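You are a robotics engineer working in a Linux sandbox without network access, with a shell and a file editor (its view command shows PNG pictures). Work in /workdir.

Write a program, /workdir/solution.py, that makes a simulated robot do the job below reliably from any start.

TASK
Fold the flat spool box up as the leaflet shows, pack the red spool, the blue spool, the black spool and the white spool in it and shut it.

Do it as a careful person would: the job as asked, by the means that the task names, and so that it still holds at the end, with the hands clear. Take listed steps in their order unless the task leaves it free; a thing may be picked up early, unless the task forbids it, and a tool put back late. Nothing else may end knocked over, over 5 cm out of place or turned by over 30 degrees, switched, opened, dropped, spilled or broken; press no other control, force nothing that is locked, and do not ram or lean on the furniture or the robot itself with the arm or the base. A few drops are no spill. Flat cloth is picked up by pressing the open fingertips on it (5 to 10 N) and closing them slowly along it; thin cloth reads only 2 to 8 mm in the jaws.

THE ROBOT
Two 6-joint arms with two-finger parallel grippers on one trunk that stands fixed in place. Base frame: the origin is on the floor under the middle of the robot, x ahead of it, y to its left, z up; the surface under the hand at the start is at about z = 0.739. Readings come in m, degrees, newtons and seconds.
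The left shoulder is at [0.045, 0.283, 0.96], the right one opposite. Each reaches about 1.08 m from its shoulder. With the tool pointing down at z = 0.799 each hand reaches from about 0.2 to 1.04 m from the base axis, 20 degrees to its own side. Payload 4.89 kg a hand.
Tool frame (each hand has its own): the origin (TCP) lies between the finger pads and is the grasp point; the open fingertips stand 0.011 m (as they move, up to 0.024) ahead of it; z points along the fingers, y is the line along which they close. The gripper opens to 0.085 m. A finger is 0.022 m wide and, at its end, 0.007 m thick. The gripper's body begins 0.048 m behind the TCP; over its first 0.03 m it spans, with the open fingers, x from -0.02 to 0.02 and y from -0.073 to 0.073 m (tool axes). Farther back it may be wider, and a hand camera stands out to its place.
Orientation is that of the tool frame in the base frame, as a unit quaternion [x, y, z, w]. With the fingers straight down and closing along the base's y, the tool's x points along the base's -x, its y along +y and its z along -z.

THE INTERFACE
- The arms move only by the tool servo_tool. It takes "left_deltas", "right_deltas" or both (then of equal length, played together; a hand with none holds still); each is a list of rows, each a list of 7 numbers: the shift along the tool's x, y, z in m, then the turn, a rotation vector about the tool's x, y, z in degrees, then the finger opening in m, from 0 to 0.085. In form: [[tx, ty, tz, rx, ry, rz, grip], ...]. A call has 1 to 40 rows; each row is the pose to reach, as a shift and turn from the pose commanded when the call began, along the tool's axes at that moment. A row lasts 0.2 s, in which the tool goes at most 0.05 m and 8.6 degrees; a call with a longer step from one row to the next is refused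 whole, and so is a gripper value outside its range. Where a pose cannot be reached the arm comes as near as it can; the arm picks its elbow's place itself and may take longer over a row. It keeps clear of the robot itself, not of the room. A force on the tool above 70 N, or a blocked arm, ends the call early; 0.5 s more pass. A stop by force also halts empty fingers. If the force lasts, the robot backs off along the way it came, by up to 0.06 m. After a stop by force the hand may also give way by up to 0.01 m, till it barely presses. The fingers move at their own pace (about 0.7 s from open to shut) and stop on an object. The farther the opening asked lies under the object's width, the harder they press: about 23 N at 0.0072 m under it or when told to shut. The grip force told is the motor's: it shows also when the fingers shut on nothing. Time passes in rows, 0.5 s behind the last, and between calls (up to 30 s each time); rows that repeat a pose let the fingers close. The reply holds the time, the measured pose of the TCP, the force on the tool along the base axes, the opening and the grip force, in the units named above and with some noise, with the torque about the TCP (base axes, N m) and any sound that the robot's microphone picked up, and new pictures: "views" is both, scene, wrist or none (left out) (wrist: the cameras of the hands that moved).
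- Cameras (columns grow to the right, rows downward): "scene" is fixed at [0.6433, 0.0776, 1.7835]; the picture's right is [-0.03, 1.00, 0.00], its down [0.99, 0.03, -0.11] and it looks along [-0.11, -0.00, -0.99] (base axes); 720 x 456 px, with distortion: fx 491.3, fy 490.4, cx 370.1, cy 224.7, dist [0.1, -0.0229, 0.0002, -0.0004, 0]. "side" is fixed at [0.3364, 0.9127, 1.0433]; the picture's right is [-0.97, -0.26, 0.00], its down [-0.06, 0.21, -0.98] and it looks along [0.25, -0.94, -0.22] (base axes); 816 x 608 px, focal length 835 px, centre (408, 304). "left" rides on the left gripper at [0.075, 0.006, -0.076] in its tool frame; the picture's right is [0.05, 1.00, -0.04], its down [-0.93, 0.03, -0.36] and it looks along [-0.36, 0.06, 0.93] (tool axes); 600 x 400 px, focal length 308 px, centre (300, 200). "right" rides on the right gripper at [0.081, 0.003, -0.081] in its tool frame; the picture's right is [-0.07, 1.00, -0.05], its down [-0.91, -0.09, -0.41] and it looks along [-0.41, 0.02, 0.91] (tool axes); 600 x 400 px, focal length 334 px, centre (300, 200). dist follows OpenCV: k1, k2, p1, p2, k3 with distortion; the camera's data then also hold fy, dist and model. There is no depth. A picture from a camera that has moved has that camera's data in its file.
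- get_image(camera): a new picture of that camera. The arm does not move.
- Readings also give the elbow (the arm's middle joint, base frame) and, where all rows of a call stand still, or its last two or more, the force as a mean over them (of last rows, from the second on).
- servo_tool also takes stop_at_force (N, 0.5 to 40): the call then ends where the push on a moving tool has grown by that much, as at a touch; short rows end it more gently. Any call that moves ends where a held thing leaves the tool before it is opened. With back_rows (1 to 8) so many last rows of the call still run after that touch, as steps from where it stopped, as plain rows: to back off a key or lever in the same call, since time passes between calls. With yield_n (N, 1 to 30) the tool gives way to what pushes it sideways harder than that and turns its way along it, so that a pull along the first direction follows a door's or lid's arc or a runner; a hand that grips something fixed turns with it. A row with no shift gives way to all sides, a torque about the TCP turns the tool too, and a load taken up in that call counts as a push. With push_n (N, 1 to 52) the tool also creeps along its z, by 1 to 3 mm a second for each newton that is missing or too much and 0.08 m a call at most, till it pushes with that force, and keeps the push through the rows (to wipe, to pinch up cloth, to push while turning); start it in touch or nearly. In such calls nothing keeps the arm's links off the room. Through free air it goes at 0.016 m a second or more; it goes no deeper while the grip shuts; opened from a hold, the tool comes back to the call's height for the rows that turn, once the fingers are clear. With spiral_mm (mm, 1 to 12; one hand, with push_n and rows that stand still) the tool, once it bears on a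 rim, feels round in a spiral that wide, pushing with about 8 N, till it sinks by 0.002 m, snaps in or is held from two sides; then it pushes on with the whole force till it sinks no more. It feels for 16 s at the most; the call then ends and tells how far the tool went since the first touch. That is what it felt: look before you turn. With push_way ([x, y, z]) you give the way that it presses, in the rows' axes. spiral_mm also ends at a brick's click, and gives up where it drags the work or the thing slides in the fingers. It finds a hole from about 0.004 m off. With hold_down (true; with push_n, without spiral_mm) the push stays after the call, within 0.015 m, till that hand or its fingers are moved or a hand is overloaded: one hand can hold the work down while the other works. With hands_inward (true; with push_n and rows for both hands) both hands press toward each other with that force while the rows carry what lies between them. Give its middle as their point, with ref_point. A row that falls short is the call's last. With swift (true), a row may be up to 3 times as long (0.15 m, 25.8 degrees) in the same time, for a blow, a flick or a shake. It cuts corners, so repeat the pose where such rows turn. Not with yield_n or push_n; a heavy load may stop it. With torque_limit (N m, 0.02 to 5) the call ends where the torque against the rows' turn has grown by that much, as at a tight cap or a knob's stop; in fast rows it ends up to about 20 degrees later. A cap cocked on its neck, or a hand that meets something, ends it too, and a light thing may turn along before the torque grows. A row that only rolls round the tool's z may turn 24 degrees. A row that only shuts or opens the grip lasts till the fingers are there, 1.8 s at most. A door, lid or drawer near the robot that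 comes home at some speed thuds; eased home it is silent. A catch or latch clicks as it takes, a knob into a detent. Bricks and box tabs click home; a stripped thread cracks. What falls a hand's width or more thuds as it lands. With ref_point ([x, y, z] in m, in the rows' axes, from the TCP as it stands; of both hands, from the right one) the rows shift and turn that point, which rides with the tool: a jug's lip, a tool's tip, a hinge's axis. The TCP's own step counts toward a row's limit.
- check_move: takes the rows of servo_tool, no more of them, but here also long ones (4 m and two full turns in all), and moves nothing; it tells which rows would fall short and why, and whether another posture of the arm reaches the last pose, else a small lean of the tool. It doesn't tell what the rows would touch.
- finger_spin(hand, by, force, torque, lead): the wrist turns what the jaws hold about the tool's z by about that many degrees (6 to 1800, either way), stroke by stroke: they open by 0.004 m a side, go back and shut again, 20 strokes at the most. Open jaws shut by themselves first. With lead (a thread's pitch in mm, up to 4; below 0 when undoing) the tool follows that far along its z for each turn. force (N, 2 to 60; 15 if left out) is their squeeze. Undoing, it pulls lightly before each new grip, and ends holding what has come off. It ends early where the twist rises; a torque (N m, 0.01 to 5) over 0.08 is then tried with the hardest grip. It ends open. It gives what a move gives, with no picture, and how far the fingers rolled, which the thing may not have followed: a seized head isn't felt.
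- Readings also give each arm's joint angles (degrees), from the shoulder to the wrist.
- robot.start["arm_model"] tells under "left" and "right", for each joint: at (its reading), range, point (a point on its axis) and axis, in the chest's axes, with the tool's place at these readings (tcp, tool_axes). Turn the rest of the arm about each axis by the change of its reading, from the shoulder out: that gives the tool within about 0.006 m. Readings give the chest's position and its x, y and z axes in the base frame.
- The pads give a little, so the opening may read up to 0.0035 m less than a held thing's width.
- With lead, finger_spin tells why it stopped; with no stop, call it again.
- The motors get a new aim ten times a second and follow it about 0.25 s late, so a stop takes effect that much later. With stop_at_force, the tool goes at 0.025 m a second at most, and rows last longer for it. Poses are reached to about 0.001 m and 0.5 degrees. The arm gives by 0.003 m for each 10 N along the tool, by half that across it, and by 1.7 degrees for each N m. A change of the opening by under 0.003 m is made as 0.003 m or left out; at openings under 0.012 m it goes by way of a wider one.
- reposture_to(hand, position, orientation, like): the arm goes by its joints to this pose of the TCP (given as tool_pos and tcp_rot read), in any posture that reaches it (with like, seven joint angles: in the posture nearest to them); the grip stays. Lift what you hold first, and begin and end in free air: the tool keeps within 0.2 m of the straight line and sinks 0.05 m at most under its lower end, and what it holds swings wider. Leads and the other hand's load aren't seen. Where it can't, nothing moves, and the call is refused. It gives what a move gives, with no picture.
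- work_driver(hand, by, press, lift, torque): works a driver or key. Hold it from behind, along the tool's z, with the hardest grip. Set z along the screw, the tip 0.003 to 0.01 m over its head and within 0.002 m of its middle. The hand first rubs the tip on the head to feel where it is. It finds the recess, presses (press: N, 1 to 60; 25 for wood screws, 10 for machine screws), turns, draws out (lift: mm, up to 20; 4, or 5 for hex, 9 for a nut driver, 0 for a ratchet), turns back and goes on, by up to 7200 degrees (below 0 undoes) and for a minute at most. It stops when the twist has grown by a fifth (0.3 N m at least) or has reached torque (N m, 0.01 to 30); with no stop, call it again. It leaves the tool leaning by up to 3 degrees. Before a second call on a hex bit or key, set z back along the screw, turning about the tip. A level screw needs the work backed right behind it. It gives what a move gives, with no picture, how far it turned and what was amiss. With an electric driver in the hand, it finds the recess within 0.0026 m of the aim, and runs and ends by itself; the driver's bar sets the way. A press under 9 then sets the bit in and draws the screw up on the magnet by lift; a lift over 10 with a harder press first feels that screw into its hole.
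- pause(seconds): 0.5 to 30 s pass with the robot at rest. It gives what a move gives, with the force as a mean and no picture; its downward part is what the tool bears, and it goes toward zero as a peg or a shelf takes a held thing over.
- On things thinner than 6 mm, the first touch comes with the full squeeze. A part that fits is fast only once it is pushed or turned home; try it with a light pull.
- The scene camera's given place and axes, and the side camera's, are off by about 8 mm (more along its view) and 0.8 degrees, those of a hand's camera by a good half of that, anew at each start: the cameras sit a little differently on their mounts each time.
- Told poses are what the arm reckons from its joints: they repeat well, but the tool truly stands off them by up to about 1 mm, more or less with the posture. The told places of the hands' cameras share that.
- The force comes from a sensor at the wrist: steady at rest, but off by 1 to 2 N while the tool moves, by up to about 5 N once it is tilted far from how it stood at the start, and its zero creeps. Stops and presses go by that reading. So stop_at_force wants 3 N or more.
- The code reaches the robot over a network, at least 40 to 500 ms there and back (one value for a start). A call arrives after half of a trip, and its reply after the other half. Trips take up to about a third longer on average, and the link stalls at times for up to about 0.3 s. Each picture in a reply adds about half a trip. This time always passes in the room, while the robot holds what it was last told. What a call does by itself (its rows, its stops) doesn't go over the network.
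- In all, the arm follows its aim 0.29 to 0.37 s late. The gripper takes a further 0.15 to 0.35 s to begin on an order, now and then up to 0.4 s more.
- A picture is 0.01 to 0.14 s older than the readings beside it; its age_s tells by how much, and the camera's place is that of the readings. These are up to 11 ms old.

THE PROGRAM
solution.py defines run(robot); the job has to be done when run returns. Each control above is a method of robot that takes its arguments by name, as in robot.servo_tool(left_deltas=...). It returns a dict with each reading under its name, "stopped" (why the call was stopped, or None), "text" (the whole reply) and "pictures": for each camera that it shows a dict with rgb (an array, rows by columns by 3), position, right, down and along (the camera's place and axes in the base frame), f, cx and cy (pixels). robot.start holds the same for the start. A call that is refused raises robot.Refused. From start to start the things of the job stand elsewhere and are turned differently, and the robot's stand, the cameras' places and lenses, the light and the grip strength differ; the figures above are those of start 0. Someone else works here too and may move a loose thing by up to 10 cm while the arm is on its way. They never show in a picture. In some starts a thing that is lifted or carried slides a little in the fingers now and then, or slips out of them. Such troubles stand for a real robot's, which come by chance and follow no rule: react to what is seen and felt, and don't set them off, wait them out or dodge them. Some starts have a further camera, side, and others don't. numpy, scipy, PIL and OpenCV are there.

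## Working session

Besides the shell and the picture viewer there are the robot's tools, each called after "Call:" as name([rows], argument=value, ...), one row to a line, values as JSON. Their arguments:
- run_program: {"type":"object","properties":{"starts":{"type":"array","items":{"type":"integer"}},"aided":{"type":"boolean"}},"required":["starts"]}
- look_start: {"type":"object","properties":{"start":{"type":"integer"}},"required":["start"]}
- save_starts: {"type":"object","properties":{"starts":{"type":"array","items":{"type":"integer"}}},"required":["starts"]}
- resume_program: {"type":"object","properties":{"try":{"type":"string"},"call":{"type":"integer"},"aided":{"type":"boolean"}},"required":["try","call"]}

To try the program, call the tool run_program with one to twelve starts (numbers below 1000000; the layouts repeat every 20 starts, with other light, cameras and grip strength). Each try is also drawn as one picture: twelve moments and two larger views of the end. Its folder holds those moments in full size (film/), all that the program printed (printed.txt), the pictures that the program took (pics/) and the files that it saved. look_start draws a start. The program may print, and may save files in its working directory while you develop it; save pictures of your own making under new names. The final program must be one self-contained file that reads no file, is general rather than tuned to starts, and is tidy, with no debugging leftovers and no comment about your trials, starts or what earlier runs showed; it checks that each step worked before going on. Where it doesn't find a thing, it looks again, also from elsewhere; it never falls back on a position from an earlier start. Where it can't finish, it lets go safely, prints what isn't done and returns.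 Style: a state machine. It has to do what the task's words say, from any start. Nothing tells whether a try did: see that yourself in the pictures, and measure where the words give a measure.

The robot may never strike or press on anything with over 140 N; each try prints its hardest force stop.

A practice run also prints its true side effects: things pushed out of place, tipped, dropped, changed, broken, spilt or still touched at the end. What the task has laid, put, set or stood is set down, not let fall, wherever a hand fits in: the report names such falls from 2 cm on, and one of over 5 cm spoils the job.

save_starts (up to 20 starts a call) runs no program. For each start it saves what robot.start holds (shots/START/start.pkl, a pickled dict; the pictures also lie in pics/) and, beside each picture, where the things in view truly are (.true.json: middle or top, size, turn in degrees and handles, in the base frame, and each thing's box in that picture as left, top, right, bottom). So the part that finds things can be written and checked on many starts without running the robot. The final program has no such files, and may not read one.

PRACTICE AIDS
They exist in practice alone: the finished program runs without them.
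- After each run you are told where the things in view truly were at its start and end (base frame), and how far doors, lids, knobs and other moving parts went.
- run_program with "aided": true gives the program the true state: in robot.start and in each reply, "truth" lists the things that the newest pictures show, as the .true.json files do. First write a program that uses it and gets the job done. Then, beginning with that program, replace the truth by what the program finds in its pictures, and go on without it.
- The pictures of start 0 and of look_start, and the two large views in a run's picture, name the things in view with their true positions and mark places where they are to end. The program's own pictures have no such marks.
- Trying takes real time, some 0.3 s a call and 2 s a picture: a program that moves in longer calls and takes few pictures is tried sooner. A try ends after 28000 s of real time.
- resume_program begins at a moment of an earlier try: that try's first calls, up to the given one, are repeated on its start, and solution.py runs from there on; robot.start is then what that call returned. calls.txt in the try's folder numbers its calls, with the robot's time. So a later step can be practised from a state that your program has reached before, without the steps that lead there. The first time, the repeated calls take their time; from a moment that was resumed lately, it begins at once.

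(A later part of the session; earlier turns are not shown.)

View /workdir/dev/m0.png

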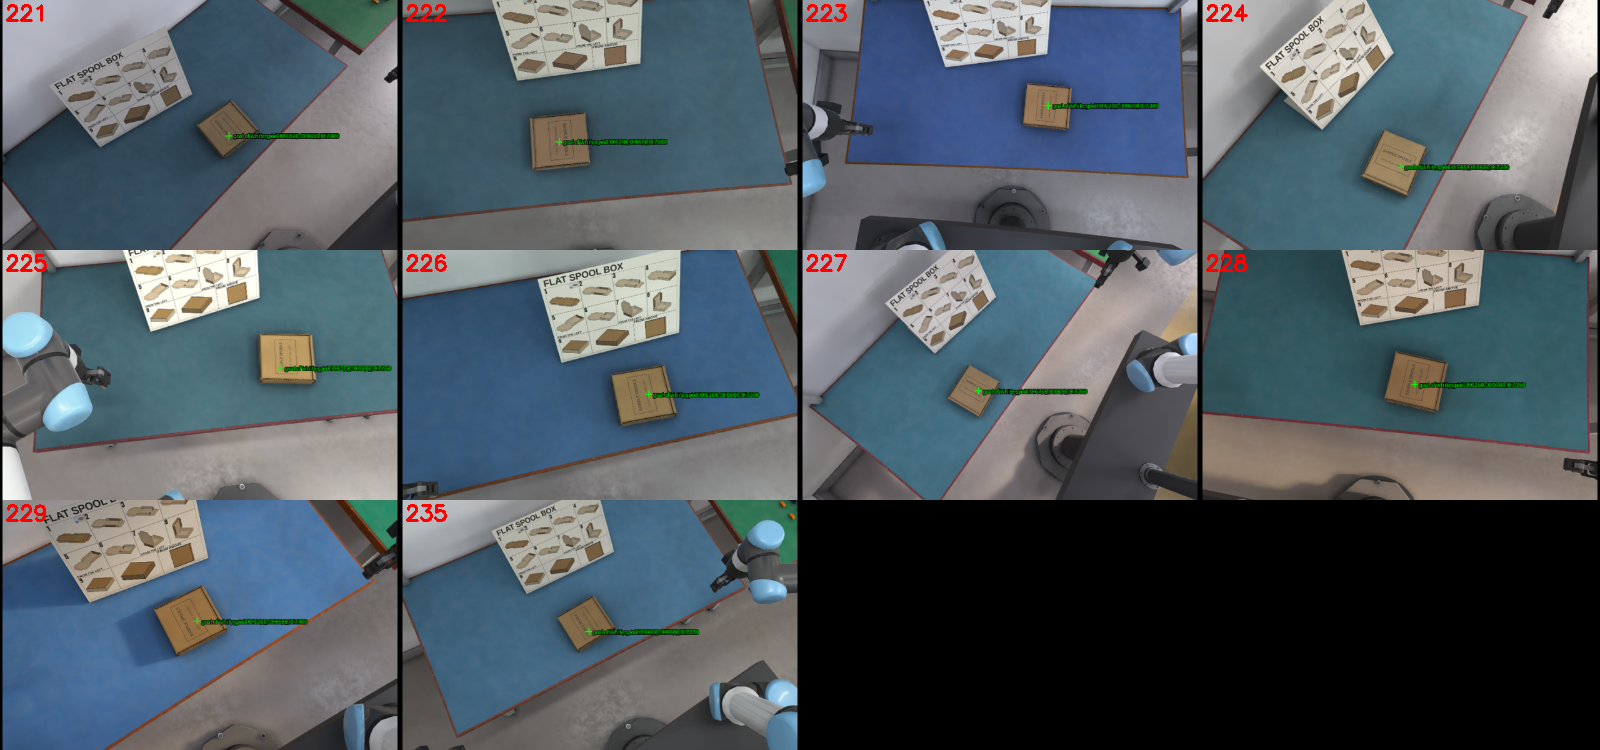

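Call:
run_program(starts=[330,331,332,333,334,336,337,338,339,340])

```text
start 330: the program ran to its end; ended at 852 s after 322 calls; force stops 0; side effects: none; picture: runs/063_start330/film.png
truly, at the start (base frame, m): flat spool box middle [0.605, -0.076, 0.745], turned 4.0 degrees; red spool middle [0.582, 0.312, 0.755], turned -46.0 degrees; flat spool box inside top [0.605, -0.074, 0.747], turned 4.0 degrees; blue spool middle [0.504, -0.378, 0.755], turned -70.0 degrees; black spool middle [0.702, -0.356, 0.755], turned -160.0 degrees; white spool middle [0.849, 0.16, 0.755], turned -143.0 degrees; flat spool box inner wall middle [0.617, -0.227, 0.745], turned to 0.0 degrees (shut 90.0, open 0.0); flat spool box left lid wing middle [0.497, 0.126, 0.745], turned to 0.0 degrees (shut 90.0, open 0.0); flat spool box lid middle [0.589, 0.131, 0.745], turned to 0.0 degrees (shut 90.0, open 0.0); flat spool box wall top middle [0.615, -0.205, 0.745], turned to 0.0 degrees (shut 90.0, open 0.0); flat spool box lid flap middle [0.582, 0.227, 0.745], turned to 0.0 degrees (shut 90.0, open 0.0); flat spool box front wall middle [0.614, -0.182, 0.745], turned to -0.0 degrees (shut 90.0, open 0.0); flat spool box left front ear middle [0.513, -0.191, 0.745], turned to 0.0 degrees (shut 90.0, open 0.0); flat spool box back wall middle [0.597, 0.03, 0.745], turned to -0.0 degrees (shut 90.0, open 0.0); flat spool box left back ear middle [0.497, 0.021, 0.745], turned to 0.0 degrees (shut 90.0, open 0.0); flat spool box right lid wing middle [0.68, 0.14, 0.745], turned to 0.0 degrees (shut 90.0, open 0.0)
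truly, at the end (base frame, m): flat spool box middle [0.606, -0.07, 0.745], turned -2.0 degrees; red spool middle [0.572, -0.033, 0.758], turned -80.0 degrees; flat spool box inside top [0.606, -0.068, 0.747], turned -2.0 degrees; blue spool middle [0.644, -0.034, 0.758], turned -27.0 degrees; black spool middle [0.572, -0.101, 0.758], turned -116.0 degrees; white spool middle [0.641, -0.105, 0.758], turned 170.0 degrees
truly, parts that move: flat spool box inner wall turns from 90 (shut) to 0 (open) degrees: 0 at the start, 0 to 100 on the way, 89.7 at the end; flat spool box left lid wing turns from 90 (shut) to 0 (open) degrees: 0 at the start, 0 to 99.9 on the way, 86.9 at the end; flat spool box lid turns from 90 (shut) to 0 (open) degrees: 0 at the start, 0 to 90.1 on the way, 90.1 at the end; flat spool box wall top turns from 90 (shut) to 0 (open) degrees: 0 at the start, 0 to 98.5 on the way, 89.2 at the end; flat spool box lid flap turns from 90 (shut) to 0 (open) degrees: 0 at the start, 0 to 153.5 on the way, 91.5 at the end; flat spool box front wall turns from 90 (shut) to 0 (open) degrees: -0 at the start, -0 to 90.5 on the way, 89.2 at the end; flat spool box left front ear turns from 90 (shut) to 0 (open) degrees: 0 at the start, -29.6 to 142.3 on the way, 89.5 at the end; flat spool box back wall turns from 90 (shut) to 0 (open) degrees: -0 at the start, -0.1 to 90.7 on the way, 90.6 at the end
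The box is folded, packed and shut.

start 331: the program ran to its end; ended at 927 s after 391 calls; force stops 0; side effects: none; picture: runs/063_start331/film.png
truly, at the start (base frame, m): flat spool box middle [0.61, 0.093, 0.745], turned 6.0 degrees; red spool middle [0.812, 0.125, 0.757], turned -21.0 degrees; flat spool box inside top [0.61, 0.094, 0.747], turned 6.0 degrees; blue spool middle [0.754, -0.163, 0.757], turned 177.0 degrees; black spool middle [0.829, 0.429, 0.757], turned 22.0 degrees; white spool middle [0.815, 0.254, 0.757], turned -63.0 degrees; flat spool box left front ear middle [0.522, -0.025, 0.745], turned to 0.0 degrees (shut 90.0, open 0.0); flat spool box inner wall middle [0.627, -0.058, 0.745], turned to 0.0 degrees (shut 90.0, open 0.0); flat spool box wall top middle [0.625, -0.036, 0.745], turned to 0.0 degrees (shut 90.0, open 0.0); flat spool box front wall middle [0.622, -0.013, 0.745], turned to -0.0 degrees (shut 90.0, open 0.0); flat spool box left lid wing middle [0.496, 0.291, 0.745], turned to 0.0 degrees (shut 90.0, open 0.0); flat spool box lid middle [0.587, 0.299, 0.745], turned to 0.0 degrees (shut 90.0, open 0.0); flat spool box left side middle [0.51, 0.081, 0.745], turned to 0.0 degrees (shut 90.0, open 0.0); flat spool box left back ear middle [0.498, 0.186, 0.745], turned to 0.0 degrees (shut 90.0, open 0.0); flat spool box right front ear middle [0.723, -0.003, 0.745], turned to 0.0 degrees (shut 90.0, open 0.0); flat spool box lid flap middle [0.576, 0.394, 0.745], turned to 0.0 degrees (shut 90.0, open 0.0)
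truly, at the end (base frame, m): flat spool box middle [0.656, -0.069, 0.745], turned -1.0 degrees; red spool middle [0.622, -0.032, 0.76], turned -66.0 degrees; flat spool box inside top [0.656, -0.068, 0.747], turned -1.0 degrees; blue spool middle [0.691, -0.034, 0.76], turned -139.0 degrees; black spool middle [0.621, -0.103, 0.76], turned 66.0 degrees; white spool middle [0.69, -0.103, 0.76], turned -141.0 degrees
truly, parts that move: flat spool box left front ear turns from 90 (shut) to 0 (open) degrees: 0 at the start, -34.5 to 140.9 on the way, 89.5 at the end; flat spool box inner wall turns from 90 (shut) to 0 (open) degrees: 0 at the start, 0 to 107.2 on the way, 90.5 at the end; flat spool box wall top turns from 90 (shut) to 0 (open) degrees: 0 at the start, 0 to 98.5 on the way, 88.5 at the end; flat spool box front wall turns from 90 (shut) to 0 (open) degrees: -0 at the start, -0 to 90.6 on the way, 89.2 at the end; flat spool box left lid wing turns from 90 (shut) to 0 (open) degrees: 0 at the start, 0 to 99.4 on the way, 86.9 at the end; flat spool box lid turns from 90 (shut) to 0 (open) degrees: 0 at the start, -0.5 to 90.1 on the way, 90.1 at the end; flat spool box left side turns from 90 (shut) to 0 (open) degrees: 0 at the start, 0 to 147.9 on the way, 88.9 at the end; flat spool box left back ear turns from 90 (shut) to 0 (open) degrees: 0 at the start, -34.4 to 144.9 on the way, 90 at the end
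The red spool slipped out of the fingers.
While trying to move the spools out of the way: the right hand fell short of its aim
The white spool slipped out of the fingers.
The box is folded, packed and shut.

start 332: the program ran to its end; ended at 890 s after 337 calls; force stops 0; side effects: none; picture: runs/063_start332/film.png
truly, at the start (base frame, m): flat spool box middle [0.635, 0.108, 0.737], turned -9.0 degrees; red spool middle [0.616, -0.148, 0.747], turned -87.0 degrees; flat spool box inside top [0.635, 0.11, 0.739], turned -9.0 degrees; blue spool middle [0.889, 0.515, 0.747], turned 79.0 degrees; black spool middle [0.684, -0.114, 0.747], turned -88.0 degrees; white spool middle [0.693, 0.461, 0.747], turned 106.0 degrees; flat spool box inner wall middle [0.612, -0.042, 0.737], turned to 0.0 degrees (shut 90.0, open 0.0); flat spool box wall top middle [0.615, -0.02, 0.737], turned to 0.0 degrees (shut 90.0, open 0.0); flat spool box front wall middle [0.619, 0.003, 0.737], turned to -0.0 degrees (shut 90.0, open 0.0); flat spool box right front ear middle [0.718, -0.013, 0.737], turned to 0.0 degrees (shut 90.0, open 0.0); flat spool box left lid wing middle [0.576, 0.329, 0.737], turned to 0.0 degrees (shut 90.0, open 0.0); flat spool box left front ear middle [0.519, 0.017, 0.737], turned to 0.0 degrees (shut 90.0, open 0.0); flat spool box left back ear middle [0.551, 0.228, 0.737], turned to 0.0 degrees (shut 90.0, open 0.0); flat spool box lid middle [0.666, 0.313, 0.737], turned to 0.0 degrees (shut 90.0, open 0.0); flat spool box right side middle [0.735, 0.093, 0.737], turned to 0.0 degrees (shut 90.0, open 0.0); flat spool box back wall middle [0.651, 0.213, 0.737], turned to -0.0 degrees (shut 90.0, open 0.0)
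truly, at the end (base frame, m): flat spool box middle [0.678, -0.07, 0.737], turned -1.0 degrees; red spool middle [0.644, -0.034, 0.75], turned -132.0 degrees; flat spool box inside top [0.678, -0.068, 0.739], turned -1.0 degrees; blue spool middle [0.713, -0.034, 0.75], turned 124.0 degrees; black spool middle [0.644, -0.101, 0.75], turned -44.0 degrees; white spool middle [0.713, -0.105, 0.75], turned 59.0 degrees
truly, parts that move: flat spool box inner wall turns from 90 (shut) to 0 (open) degrees: 0 at the start, 0 to 108.9 on the way, 89.3 at the end; flat spool box wall top turns from 90 (shut) to 0 (open) degrees: 0 at the start, 0 to 97.8 on the way, 89.7 at the end; flat spool box front wall turns from 90 (shut) to 0 (open) degrees: -0 at the start, -0 to 89.9 on the way, 89.2 at the end; flat spool box right front ear turns from 90 (shut) to 0 (open) degrees: 0 at the start, -20.2 to 139.9 on the way, 89.5 at the end; flat spool box left lid wing turns from 90 (shut) to 0 (open) degrees: 0 at the start, 0 to 100.2 on the way, 86.9 at the end; flat spool box left front ear turns from 90 (shut) to 0 (open) degrees: 0 at the start, -28.1 to 141.4 on the way, 89.5 at the end; flat spool box left back ear turns from 90 (shut) to 0 (open) degrees: 0 at the start, -28 to 147.6 on the way, 90 at the end; flat spool box lid turns from 90 (shut) to 0 (open) degrees: 0 at the start, 0 to 90.4 on the way, 90.4 at the end
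The box is folded, packed and shut.

start 333: the program ran to its end; ended at 897 s after 326 calls; force stops 0; side effects: none; picture: runs/063_start333/film.png
truly, at the start (base frame, m): flat spool box middle [0.67, -0.162, 0.745], turned -25.0 degrees; red spool middle [0.679, -0.461, 0.755], turned 28.0 degrees; flat spool box inside top [0.671, -0.161, 0.747], turned -25.0 degrees; blue spool middle [0.652, 0.231, 0.755], turned -129.0 degrees; black spool middle [0.774, -0.382, 0.755], turned 77.0 degrees; white spool middle [0.744, 0.435, 0.755], turned -34.0 degrees; flat spool box inner wall middle [0.606, -0.3, 0.745], turned to 0.0 degrees (shut 90.0, open 0.0); flat spool box wall top middle [0.615, -0.279, 0.745], turned to 0.0 degrees (shut 90.0, open 0.0); flat spool box front wall middle [0.625, -0.259, 0.745], turned to -0.0 degrees (shut 90.0, open 0.0); flat spool box right front ear middle [0.716, -0.302, 0.745], turned to 0.0 degrees (shut 90.0, open 0.0); flat spool box left front ear middle [0.533, -0.217, 0.745], turned to 0.0 degrees (shut 90.0, open 0.0); flat spool box right side middle [0.762, -0.205, 0.745], turned to 0.0 degrees (shut 90.0, open 0.0); flat spool box left side middle [0.579, -0.119, 0.745], turned to 0.0 degrees (shut 90.0, open 0.0); flat spool box left lid wing middle [0.676, 0.067, 0.745], turned to 0.0 degrees (shut 90.0, open 0.0); flat spool box back wall middle [0.715, -0.066, 0.745], turned to -0.0 degrees (shut 90.0, open 0.0); flat spool box right back ear middle [0.806, -0.11, 0.745], turned to 0.0 degrees (shut 90.0, open 0.0)
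truly, at the end (base frame, m): flat spool box middle [0.677, -0.069, 0.745], turned -1.0 degrees; red spool middle [0.645, -0.033, 0.758], turned -18.0 degrees; flat spool box inside top [0.677, -0.067, 0.747], turned -1.0 degrees; blue spool middle [0.714, -0.034, 0.758], turned -84.0 degrees; black spool middle [0.644, -0.1, 0.758], turned 121.0 degrees; white spool middle [0.714, -0.105, 0.758], turned -81.0 degrees
truly, parts that move: flat spool box inner wall turns from 90 (shut) to 0 (open) degrees: 0 at the start, 0 to 109.1 on the way, 91.6 at the end; flat spool box wall top turns from 90 (shut) to 0 (open) degrees: 0 at the start, 0 to 98.4 on the way, 87.3 at the end; flat spool box front wall turns from 90 (shut) to 0 (open) degrees: -0 at the start, -0 to 90.7 on the way, 89.2 at the end; flat spool box right front ear turns from 90 (shut) to 0 (open) degrees: 0 at the start, -24.5 to 141.2 on the way, 89.5 at the end; flat spool box left front ear turns from 90 (shut) to 0 (open) degrees: 0 at the start, -34.6 to 141.9 on the way, 89.5 at the end; flat spool box right side turns from 90 (shut) to 0 (open) degrees: 0 at the start, 0 to 144.6 on the way, 88.9 at the end; flat spool box left side turns from 90 (shut) to 0 (open) degrees: 0 at the start, 0 to 147.9 on the way, 88.9 at the end; flat spool box left lid wing turns from 90 (shut) to 0 (open) degrees: 0 at the start, 0 to 99.5 on the way, 86.9 at the end
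The box is folded, packed and shut.

start 334: the program ran to its end; ended at 780 s after 323 calls; force stops 0; side effects: none; picture: runs/063_start334/film.png
truly, at the start (base frame, m): flat spool box middle [0.742, -0.183, 0.744], turned 5.0 degrees; red spool middle [0.571, -0.437, 0.754], turned 85.0 degrees; flat spool box inside top [0.742, -0.182, 0.746], turned 5.0 degrees; blue spool middle [0.711, 0.199, 0.754], turned -52.0 degrees; black spool middle [0.7, -0.451, 0.754], turned 74.0 degrees; white spool middle [0.613, 0.112, 0.754], turned -10.0 degrees; flat spool box left front ear middle [0.65, -0.299, 0.744], turned to 0.0 degrees (shut 90.0, open 0.0); flat spool box left lid wing middle [0.632, 0.018, 0.744], turned to 0.0 degrees (shut 90.0, open 0.0); flat spool box left side middle [0.641, -0.192, 0.744], turned to 0.0 degrees (shut 90.0, open 0.0); flat spool box lid flap middle [0.716, 0.119, 0.744], turned to 0.0 degrees (shut 90.0, open 0.0); flat spool box inner wall middle [0.755, -0.334, 0.744], turned to 0.0 degrees (shut 90.0, open 0.0); flat spool box wall top middle [0.753, -0.312, 0.744], turned to 0.0 degrees (shut 90.0, open 0.0); flat spool box front wall middle [0.751, -0.289, 0.744], turned to -0.0 degrees (shut 90.0, open 0.0); flat spool box lid middle [0.724, 0.023, 0.744], turned to 0.0 degrees (shut 90.0, open 0.0); flat spool box left back ear middle [0.632, -0.087, 0.744], turned to 0.0 degrees (shut 90.0, open 0.0); flat spool box back wall middle [0.733, -0.077, 0.744], turned to -0.0 degrees (shut 90.0, open 0.0)
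truly, at the end (base frame, m): flat spool box middle [0.696, -0.07, 0.744], turned -2.0 degrees; red spool middle [0.665, -0.034, 0.757], turned 38.0 degrees; flat spool box inside top [0.696, -0.068, 0.746], turned -2.0 degrees; blue spool middle [0.733, -0.036, 0.757], turned -9.0 degrees; black spool middle [0.662, -0.1, 0.757], turned 118.0 degrees; white spool middle [0.732, -0.106, 0.757], turned -56.0 degrees
truly, parts that move: flat spool box left front ear turns from 90 (shut) to 0 (open) degrees: 0 at the start, -27.5 to 142.6 on the way, 89.5 at the end; flat spool box left lid wing turns from 90 (shut) to 0 (open) degrees: 0 at the start, 0 to 99.5 on the way, 86.9 at the end; flat spool box left side turns from 90 (shut) to 0 (open) degrees: 0 at the start, 0 to 145.7 on the way, 89 at the end; flat spool box lid flap turns from 90 (shut) to 0 (open) degrees: 0 at the start, 0 to 152.3 on the way, 90.8 at the end; flat spool box inner wall turns from 90 (shut) to 0 (open) degrees: 0 at the start, 0 to 109.1 on the way, 89.1 at the end; flat spool box wall top turns from 90 (shut) to 0 (open) degrees: 0 at the start, 0 to 98.4 on the way, 89.9 at the end; flat spool box front wall turns from 90 (shut) to 0 (open) degrees: -0 at the start, -0 to 90.7 on the way, 89.2 at the end; flat spool box lid turns from 90 (shut) to 0 (open) degrees: 0 at the start, -0.1 to 90.4 on the way, 90.4 at the end
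The box is folded, packed and shut.

start 336: the program ran to its end; ended at 799 s after 325 calls; force stops 0; side effects: none; picture: runs/063_start336/film.png
truly, at the start (base frame, m): flat spool box middle [0.649, -0.092, 0.738], turned 32.0 degrees; red spool middle [0.552, -0.421, 0.748], turned 157.0 degrees; flat spool box inside top [0.648, -0.09, 0.739], turned 32.0 degrees; blue spool middle [0.504, 0.242, 0.748], turned 157.0 degrees; black spool middle [0.702, 0.29, 0.748], turned -68.0 degrees; white spool middle [0.714, -0.344, 0.748], turned 74.0 degrees; flat spool box right lid wing middle [0.616, 0.135, 0.738], turned to 0.0 degrees (shut 90.0, open 0.0); flat spool box lid flap middle [0.488, 0.166, 0.738], turned to 0.0 degrees (shut 90.0, open 0.0); flat spool box lid middle [0.539, 0.084, 0.738], turned to 0.0 degrees (shut 90.0, open 0.0); flat spool box left front ear middle [0.62, -0.236, 0.738], turned to 0.0 degrees (shut 90.0, open 0.0); flat spool box inner wall middle [0.729, -0.221, 0.738], turned to 0.0 degrees (shut 90.0, open 0.0); flat spool box right back ear middle [0.679, 0.051, 0.738], turned to 0.0 degrees (shut 90.0, open 0.0); flat spool box wall top middle [0.717, -0.201, 0.738], turned to 0.0 degrees (shut 90.0, open 0.0); flat spool box front wall middle [0.705, -0.182, 0.738], turned to -0.0 degrees (shut 90.0, open 0.0); flat spool box back wall middle [0.593, -0.002, 0.738], turned to -0.0 degrees (shut 90.0, open 0.0); flat spool box left lid wing middle [0.46, 0.038, 0.738], turned to 0.0 degrees (shut 90.0, open 0.0)
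truly, at the end (base frame, m): flat spool box middle [0.626, -0.07, 0.738], turned -1.0 degrees; red spool middle [0.591, -0.033, 0.751], turned 111.0 degrees; flat spool box inside top [0.626, -0.068, 0.739], turned -1.0 degrees; blue spool middle [0.663, -0.035, 0.751], turned -159.0 degrees; black spool middle [0.592, -0.102, 0.751], turned -24.0 degrees; white spool middle [0.66, -0.105, 0.751], turned 28.0 degrees
truly, parts that move: flat spool box right lid wing turns from 90 (shut) to 0 (open) degrees: 0 at the start, 0 to 99.3 on the way, 86.9 at the end; flat spool box lid flap turns from 90 (shut) to 0 (open) degrees: 0 at the start, 0 to 153.1 on the way, 91.3 at the end; flat spool box lid turns from 90 (shut) to 0 (open) degrees: 0 at the start, 0 to 90.3 on the way, 90.3 at the end; flat spool box left front ear turns from 90 (shut) to 0 (open) degrees: 0 at the start, -28.8 to 142.3 on the way, 89.5 at the end; flat spool box inner wall turns from 90 (shut) to 0 (open) degrees: 0 at the start, 0 to 109.1 on the way, 91.2 at the end; flat spool box right back ear turns from 90 (shut) to 0 (open) degrees: 0 at the start, -20.9 to 143.6 on the way, 90 at the end; flat spool box wall top turns from 90 (shut) to 0 (open) degrees: 0 at the start, 0 to 98.7 on the way, 87.7 at the end; flat spool box front wall turns from 90 (shut) to 0 (open) degrees: -0 at the start, -0 to 90.7 on the way, 89.2 at the end
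The box is folded, packed and shut.

start 337: the program ran to its end; ended at 819 s after 333 calls; force stops 0; side effects: none; picture: runs/063_start337/film.png
truly, at the start (base frame, m): flat spool box middle [0.59, 0.014, 0.747], turned -31.0 degrees; red spool middle [0.508, -0.199, 0.757], turned 176.0 degrees; flat spool box inside top [0.591, 0.015, 0.748], turned -31.0 degrees; blue spool middle [0.845, 0.257, 0.757], turned -155.0 degrees; black spool middle [0.528, 0.299, 0.757], turned 144.0 degrees; white spool middle [0.741, -0.316, 0.757], turned -164.0 degrees; flat spool box right front ear middle [0.621, -0.13, 0.747], turned to 0.0 degrees (shut 90.0, open 0.0); flat spool box lid flap middle [0.746, 0.274, 0.747], turned to 0.0 degrees (shut 90.0, open 0.0); flat spool box left lid wing middle [0.619, 0.241, 0.747], turned to 0.0 degrees (shut 90.0, open 0.0); flat spool box lid middle [0.696, 0.192, 0.747], turned to 0.0 degrees (shut 90.0, open 0.0); flat spool box inner wall middle [0.512, -0.116, 0.747], turned to 0.0 degrees (shut 90.0, open 0.0); flat spool box wall top middle [0.524, -0.097, 0.747], turned to 0.0 degrees (shut 90.0, open 0.0); flat spool box right side middle [0.677, -0.038, 0.747], turned to 0.0 degrees (shut 90.0, open 0.0); flat spool box front wall middle [0.535, -0.078, 0.747], turned to -0.0 degrees (shut 90.0, open 0.0); flat spool box left back ear middle [0.557, 0.156, 0.747], turned to 0.0 degrees (shut 90.0, open 0.0); flat spool box right lid wing middle [0.776, 0.147, 0.747], turned to 0.0 degrees (shut 90.0, open 0.0)
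truly, at the end (base frame, m): flat spool box middle [0.627, -0.069, 0.747], turned -1.0 degrees; red spool middle [0.593, -0.034, 0.76], turned 102.0 degrees; flat spool box inside top [0.627, -0.067, 0.748], turned -1.0 degrees; blue spool middle [0.664, -0.034, 0.76], turned -83.0 degrees; black spool middle [0.593, -0.101, 0.76], turned -39.0 degrees; white spool middle [0.662, -0.104, 0.76], turned 150.0 degrees
truly, parts that move: flat spool box right front ear turns from 90 (shut) to 0 (open) degrees: 0 at the start, -23.2 to 143.7 on the way, 89.5 at the end; flat spool box lid flap turns from 90 (shut) to 0 (open) degrees: 0 at the start, 0 to 156 on the way, 93.1 at the end; flat spool box left lid wing turns from 90 (shut) to 0 (open) degrees: 0 at the start, 0 to 99.8 on the way, 87 at the end; flat spool box lid turns from 90 (shut) to 0 (open) degrees: 0 at the start, 0 to 90.8 on the way, 90.8 at the end; flat spool box inner wall turns from 90 (shut) to 0 (open) degrees: 0 at the start, 0 to 102.2 on the way, 88.3 at the end; flat spool box wall top turns from 90 (shut) to 0 (open) degrees: 0 at the start, 0 to 98.4 on the way, 90.6 at the end; flat spool box right side turns from 90 (shut) to 0 (open) degrees: 0 at the start, 0 to 144.1 on the way, 89 at the end; flat spool box front wall turns from 90 (shut) to 0 (open) degrees: -0 at the start, -0 to 90.7 on the way, 89.2 at the end
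The black spool slipped out of the fingers.
The box is folded, packed and shut.

start 338: the program ran to its end; ended at 883 s after 361 calls; force stops 0; side effects: none; picture: runs/063_start338/film.png
truly, at the start (base frame, m): flat spool box middle [0.753, -0.084, 0.75], turned 9.0 degrees; red spool middle [0.71, 0.438, 0.76], turned -96.0 degrees; flat spool box inside top [0.753, -0.082, 0.751], turned 9.0 degrees; blue spool middle [0.819, -0.326, 0.76], turned -122.0 degrees; black spool middle [0.815, 0.335, 0.76], turned 180.0 degrees; white spool middle [0.693, -0.355, 0.76], turned 53.0 degrees; flat spool box left lid wing middle [0.631, 0.11, 0.75], turned to 0.0 degrees (shut 90.0, open 0.0); flat spool box left front ear middle [0.669, -0.205, 0.75], turned to 0.0 degrees (shut 90.0, open 0.0); flat spool box lid flap middle [0.708, 0.217, 0.75], turned to 0.0 degrees (shut 90.0, open 0.0); flat spool box lid middle [0.722, 0.121, 0.75], turned to 0.0 degrees (shut 90.0, open 0.0); flat spool box inner wall middle [0.775, -0.234, 0.75], turned to 0.0 degrees (shut 90.0, open 0.0); flat spool box wall top middle [0.772, -0.211, 0.75], turned to 0.0 degrees (shut 90.0, open 0.0); flat spool box front wall middle [0.769, -0.189, 0.75], turned to -0.0 degrees (shut 90.0, open 0.0); flat spool box left back ear middle [0.638, 0.006, 0.75], turned to 0.0 degrees (shut 90.0, open 0.0); flat spool box left side middle [0.653, -0.099, 0.75], turned to 0.0 degrees (shut 90.0, open 0.0); flat spool box right lid wing middle [0.813, 0.138, 0.75], turned to 0.0 degrees (shut 90.0, open 0.0)
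truly, at the end (base frame, m): flat spool box middle [0.707, -0.07, 0.75], turned -2.0 degrees; red spool middle [0.674, -0.034, 0.763], turned -143.0 degrees; flat spool box inside top [0.707, -0.068, 0.751], turned -2.0 degrees; blue spool middle [0.745, -0.034, 0.763], turned -79.0 degrees; black spool middle [0.674, -0.101, 0.763], turned -137.0 degrees; white spool middle [0.742, -0.104, 0.763], turned 7.0 degrees
truly, parts that move: flat spool box left lid wing turns from 90 (shut) to 0 (open) degrees: 0 at the start, 0 to 99.9 on the way, 86.9 at the end; flat spool box left front ear turns from 90 (shut) to 0 (open) degrees: 0 at the start, -27.9 to 141.8 on the way, 89.5 at the end; flat spool box lid flap turns from 90 (shut) to 0 (open) degrees: 0 at the start, 0 to 152.6 on the way, 91 at the end; flat spool box lid turns from 90 (shut) to 0 (open) degrees: 0 at the start, -0.9 to 89.8 on the way, 89.8 at the end; flat spool box inner wall turns from 90 (shut) to 0 (open) degrees: 0 at the start, 0 to 108.6 on the way, 91 at the end; flat spool box wall top turns from 90 (shut) to 0 (open) degrees: 0 at the start, 0 to 98.7 on the way, 87.9 at the end; flat spool box front wall turns from 90 (shut) to 0 (open) degrees: -0 at the start, -0 to 90.7 on the way, 89.2 at the end; flat spool box left back ear turns from 90 (shut) to 0 (open) degrees: 0 at the start, -27.9 to 143 on the way, 90 at the end
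The box is folded, packed and shut.

start 339: the program ran to its end; ended at 929 s after 330 calls; force stops 0; side effects: none; picture: runs/063_start339/film.png
truly, at the start (base frame, m): flat spool box middle [0.522, -0.145, 0.75], turned 5.0 degrees; red spool middle [0.576, 0.366, 0.761], turned -63.0 degrees; flat spool box inside top [0.522, -0.143, 0.752], turned 5.0 degrees; blue spool middle [0.514, -0.421, 0.761], turned 179.0 degrees; black spool middle [0.69, 0.256, 0.761], turned -26.0 degrees; white spool middle [0.65, -0.348, 0.761], turned -135.0 degrees; flat spool box lid flap middle [0.498, 0.158, 0.75], turned to 0.0 degrees (shut 90.0, open 0.0); flat spool box right lid wing middle [0.597, 0.072, 0.75], turned to 0.0 degrees (shut 90.0, open 0.0); flat spool box lid middle [0.505, 0.062, 0.75], turned to 0.0 degrees (shut 90.0, open 0.0); flat spool box inner wall middle [0.534, -0.296, 0.75], turned to 0.0 degrees (shut 90.0, open 0.0); flat spool box wall top middle [0.532, -0.273, 0.75], turned to 0.0 degrees (shut 90.0, open 0.0); flat spool box front wall middle [0.53, -0.251, 0.75], turned to -0.0 degrees (shut 90.0, open 0.0); flat spool box left lid wing middle [0.414, 0.057, 0.75], turned to 0.0 degrees (shut 90.0, open 0.0); flat spool box right front ear middle [0.631, -0.244, 0.75], turned to 0.0 degrees (shut 90.0, open 0.0); flat spool box back wall middle [0.513, -0.039, 0.75], turned to -0.0 degrees (shut 90.0, open 0.0); flat spool box right back ear middle [0.614, -0.031, 0.75], turned to 0.0 degrees (shut 90.0, open 0.0)
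truly, at the end (base frame, m): flat spool box middle [0.546, -0.07, 0.75], turned -1.0 degrees; red spool middle [0.511, -0.033, 0.764], turned -108.0 degrees; flat spool box inside top [0.546, -0.068, 0.752], turned -1.0 degrees; blue spool middle [0.582, -0.034, 0.764], turned -137.0 degrees; black spool middle [0.514, -0.101, 0.764], turned 21.0 degrees; white spool middle [0.581, -0.105, 0.764], turned 180.0 degrees; flat spool box wall top middle [0.545, -0.153, 0.789], turned to 90.5 degrees (shut 90.0, open 0.0)
truly, parts that move: flat spool box lid flap turns from 90 (shut) to 0 (open) degrees: 0 at the start, 0 to 155.5 on the way, 92.8 at the end; flat spool box right lid wing turns from 90 (shut) to 0 (open) degrees: 0 at the start, -0.2 to 99 on the way, 86.9 at the end; flat spool box lid turns from 90 (shut) to 0 (open) degrees: 0 at the start, -0.4 to 90.3 on the way, 90.3 at the end; flat spool box inner wall turns from 90 (shut) to 0 (open) degrees: 0 at the start, 0 to 100.8 on the way, 88.4 at the end; flat spool box wall top turns from 90 (shut) to 0 (open) degrees: 0 at the start, 0 to 98.2 on the way, 90.5 at the end; flat spool box front wall turns from 90 (shut) to 0 (open) degrees: -0 at the start, -0 to 90 on the way, 89.2 at the end; flat spool box left lid wing turns from 90 (shut) to 0 (open) degrees: 0 at the start, 0 to 100.1 on the way, 87 at the end; flat spool box right front ear turns from 90 (shut) to 0 (open) degrees: 0 at the start, -26.4 to 141.8 on the way, 89.5 at the end
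The black spool slipped out of the fingers.
The box is folded, packed and shut.

start 340: the program ran to its end; ended at 804 s after 326 calls; force stops 0; side effects: none; picture: runs/063_start340/film.png
truly, at the start (base frame, m): flat spool box middle [0.633, 0.009, 0.741], turned -13.0 degrees; red spool middle [0.571, 0.399, 0.751], turned -99.0 degrees; flat spool box inside top [0.633, 0.01, 0.742], turned -13.0 degrees; blue spool middle [0.74, -0.238, 0.751], turned 87.0 degrees; black spool middle [0.503, 0.286, 0.751], turned -131.0 degrees; white spool middle [0.525, -0.241, 0.751], turned -79.0 degrees; flat spool box inner wall middle [0.598, -0.139, 0.741], turned to 0.0 degrees (shut 90.0, open 0.0); flat spool box left lid wing middle [0.592, 0.234, 0.741], turned to 0.0 degrees (shut 90.0, open 0.0); flat spool box wall top middle [0.604, -0.117, 0.741], turned to 0.0 degrees (shut 90.0, open 0.0); flat spool box front wall middle [0.609, -0.095, 0.741], turned to -0.0 degrees (shut 90.0, open 0.0); flat spool box lid middle [0.68, 0.21, 0.741], turned to 0.0 degrees (shut 90.0, open 0.0); flat spool box right front ear middle [0.707, -0.119, 0.741], turned to 0.0 degrees (shut 90.0, open 0.0); flat spool box lid flap middle [0.702, 0.304, 0.741], turned to 0.0 degrees (shut 90.0, open 0.0); flat spool box left back ear middle [0.559, 0.134, 0.741], turned to 0.0 degrees (shut 90.0, open 0.0); flat spool box left front ear middle [0.51, -0.073, 0.741], turned to 0.0 degrees (shut 90.0, open 0.0); flat spool box back wall middle [0.657, 0.112, 0.741], turned to -0.0 degrees (shut 90.0, open 0.0)
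truly, at the end (base frame, m): flat spool box middle [0.627, -0.071, 0.741], turned -1.0 degrees; red spool middle [0.594, -0.035, 0.754], turned -145.0 degrees; flat spool box inside top [0.627, -0.069, 0.742], turned -1.0 degrees; blue spool middle [0.663, -0.034, 0.754], turned 131.0 degrees; black spool middle [0.593, -0.103, 0.754], turned -86.0 degrees; white spool middle [0.663, -0.107, 0.754], turned -125.0 degrees
truly, parts that move: flat spool box inner wall turns from 90 (shut) to 0 (open) degrees: 0 at the start, 0 to 109.3 on the way, 90.1 at the end; flat spool box left lid wing turns from 90 (shut) to 0 (open) degrees: 0 at the start, 0 to 99.9 on the way, 86.9 at the end; flat spool box wall top turns from 90 (shut) to 0 (open) degrees: 0 at the start, 0 to 98.2 on the way, 88.9 at the end; flat spool box front wall turns from 90 (shut) to 0 (open) degrees: -0 at the start, -0 to 90.7 on the way, 89.2 at the end; flat spool box lid turns from 90 (shut) to 0 (open) degrees: 0 at the start, 0 to 90.4 on the way, 90.4 at the end; flat spool box right front ear turns from 90 (shut) to 0 (open) degrees: 0 at the start, -24.2 to 141.8 on the way, 89.5 at the end; flat spool box lid flap turns from 90 (shut) to 0 (open) degrees: 0 at the start, 0 to 151 on the way, 90.1 at the end; flat spool box left back ear turns from 90 (shut) to 0 (open) degrees: 0 at the start, -31.2 to 145.2 on the way, 90 at the end
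The box is folded, packed and shut.
```

```bash
cd /workdir; cmp solution.py dev/final_v7.py && cmp solution.py runs/063_start340/solution.py && cmp solution.py runs/062_start221/solution.py && echo same; grep -c "slipped out" runs/06[23]_*/printed.txt | grep -v ':0'; grep -h "While" runs/06[23]_*/printed.txt; python3 - <<'E'
import cv2,numpy as np,glob
T=[]
for d in sorted(glob.glob('runs/063_*')):
    im=cv2.imread(d+'/film.png')[600:,:640]
    T.append(cv2.putText(cv2.resize(im,(400,250)),d[-3:],(5,20),0,.7,(0,0,255),2))
T+=[T[0]*0]*2
cv2.imwrite('dev/m1.png',np.vstack([np.hstack(T[i:i+4]) for i in range(0,12,4)]))
E
```

```text
same
runs/062_start222/printed.txt:1
runs/062_start224/printed.txt:2
runs/062_start225/printed.txt:1
runs/062_start229/printed.txt:1
runs/063_start331/printed.txt:2
runs/063_start337/printed.txt:1
runs/063_start339/printed.txt:1
While trying to move the spools out of the way: the right hand fell short of its aim
```

View /workdir/dev/m1.png

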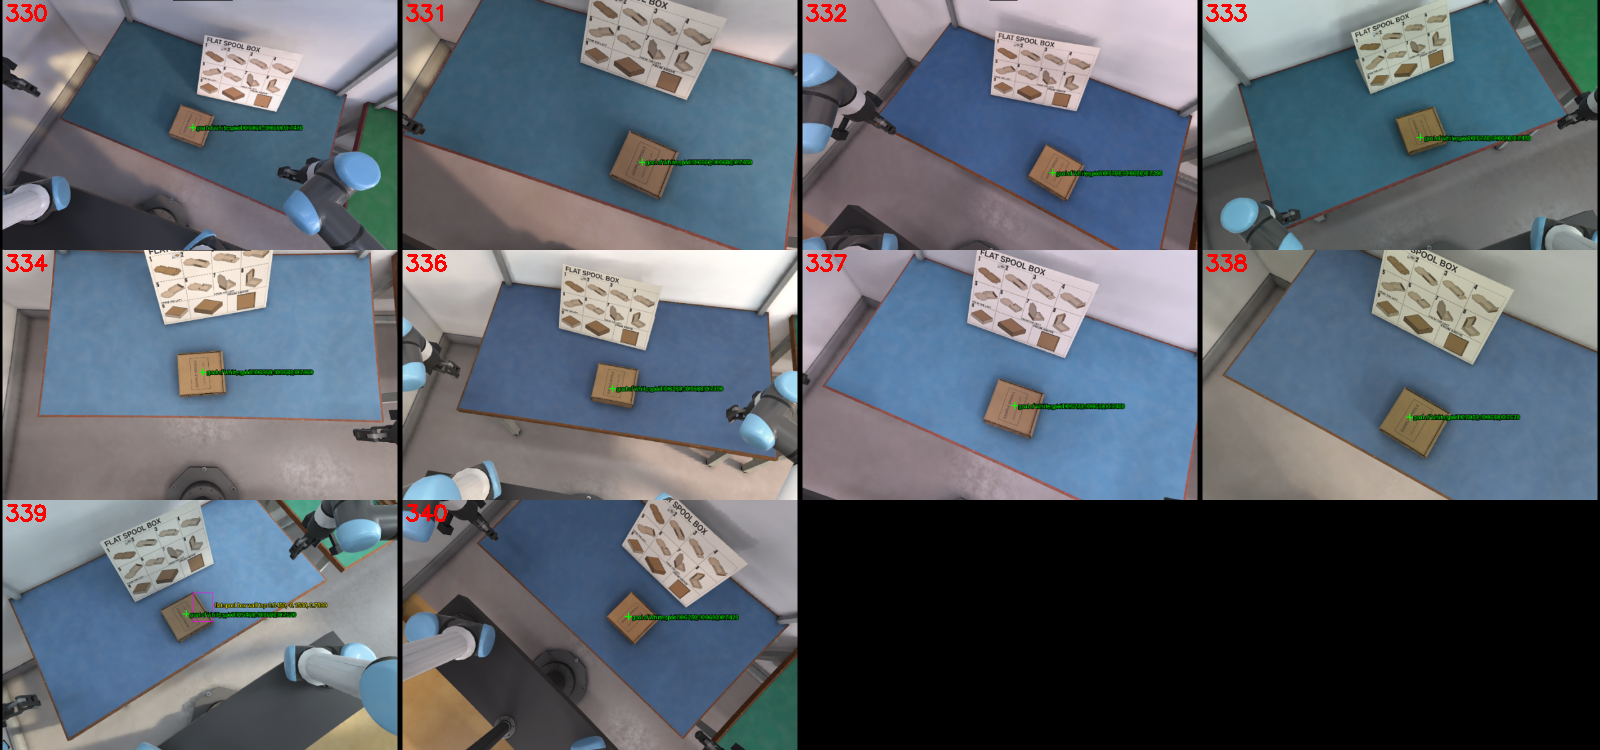

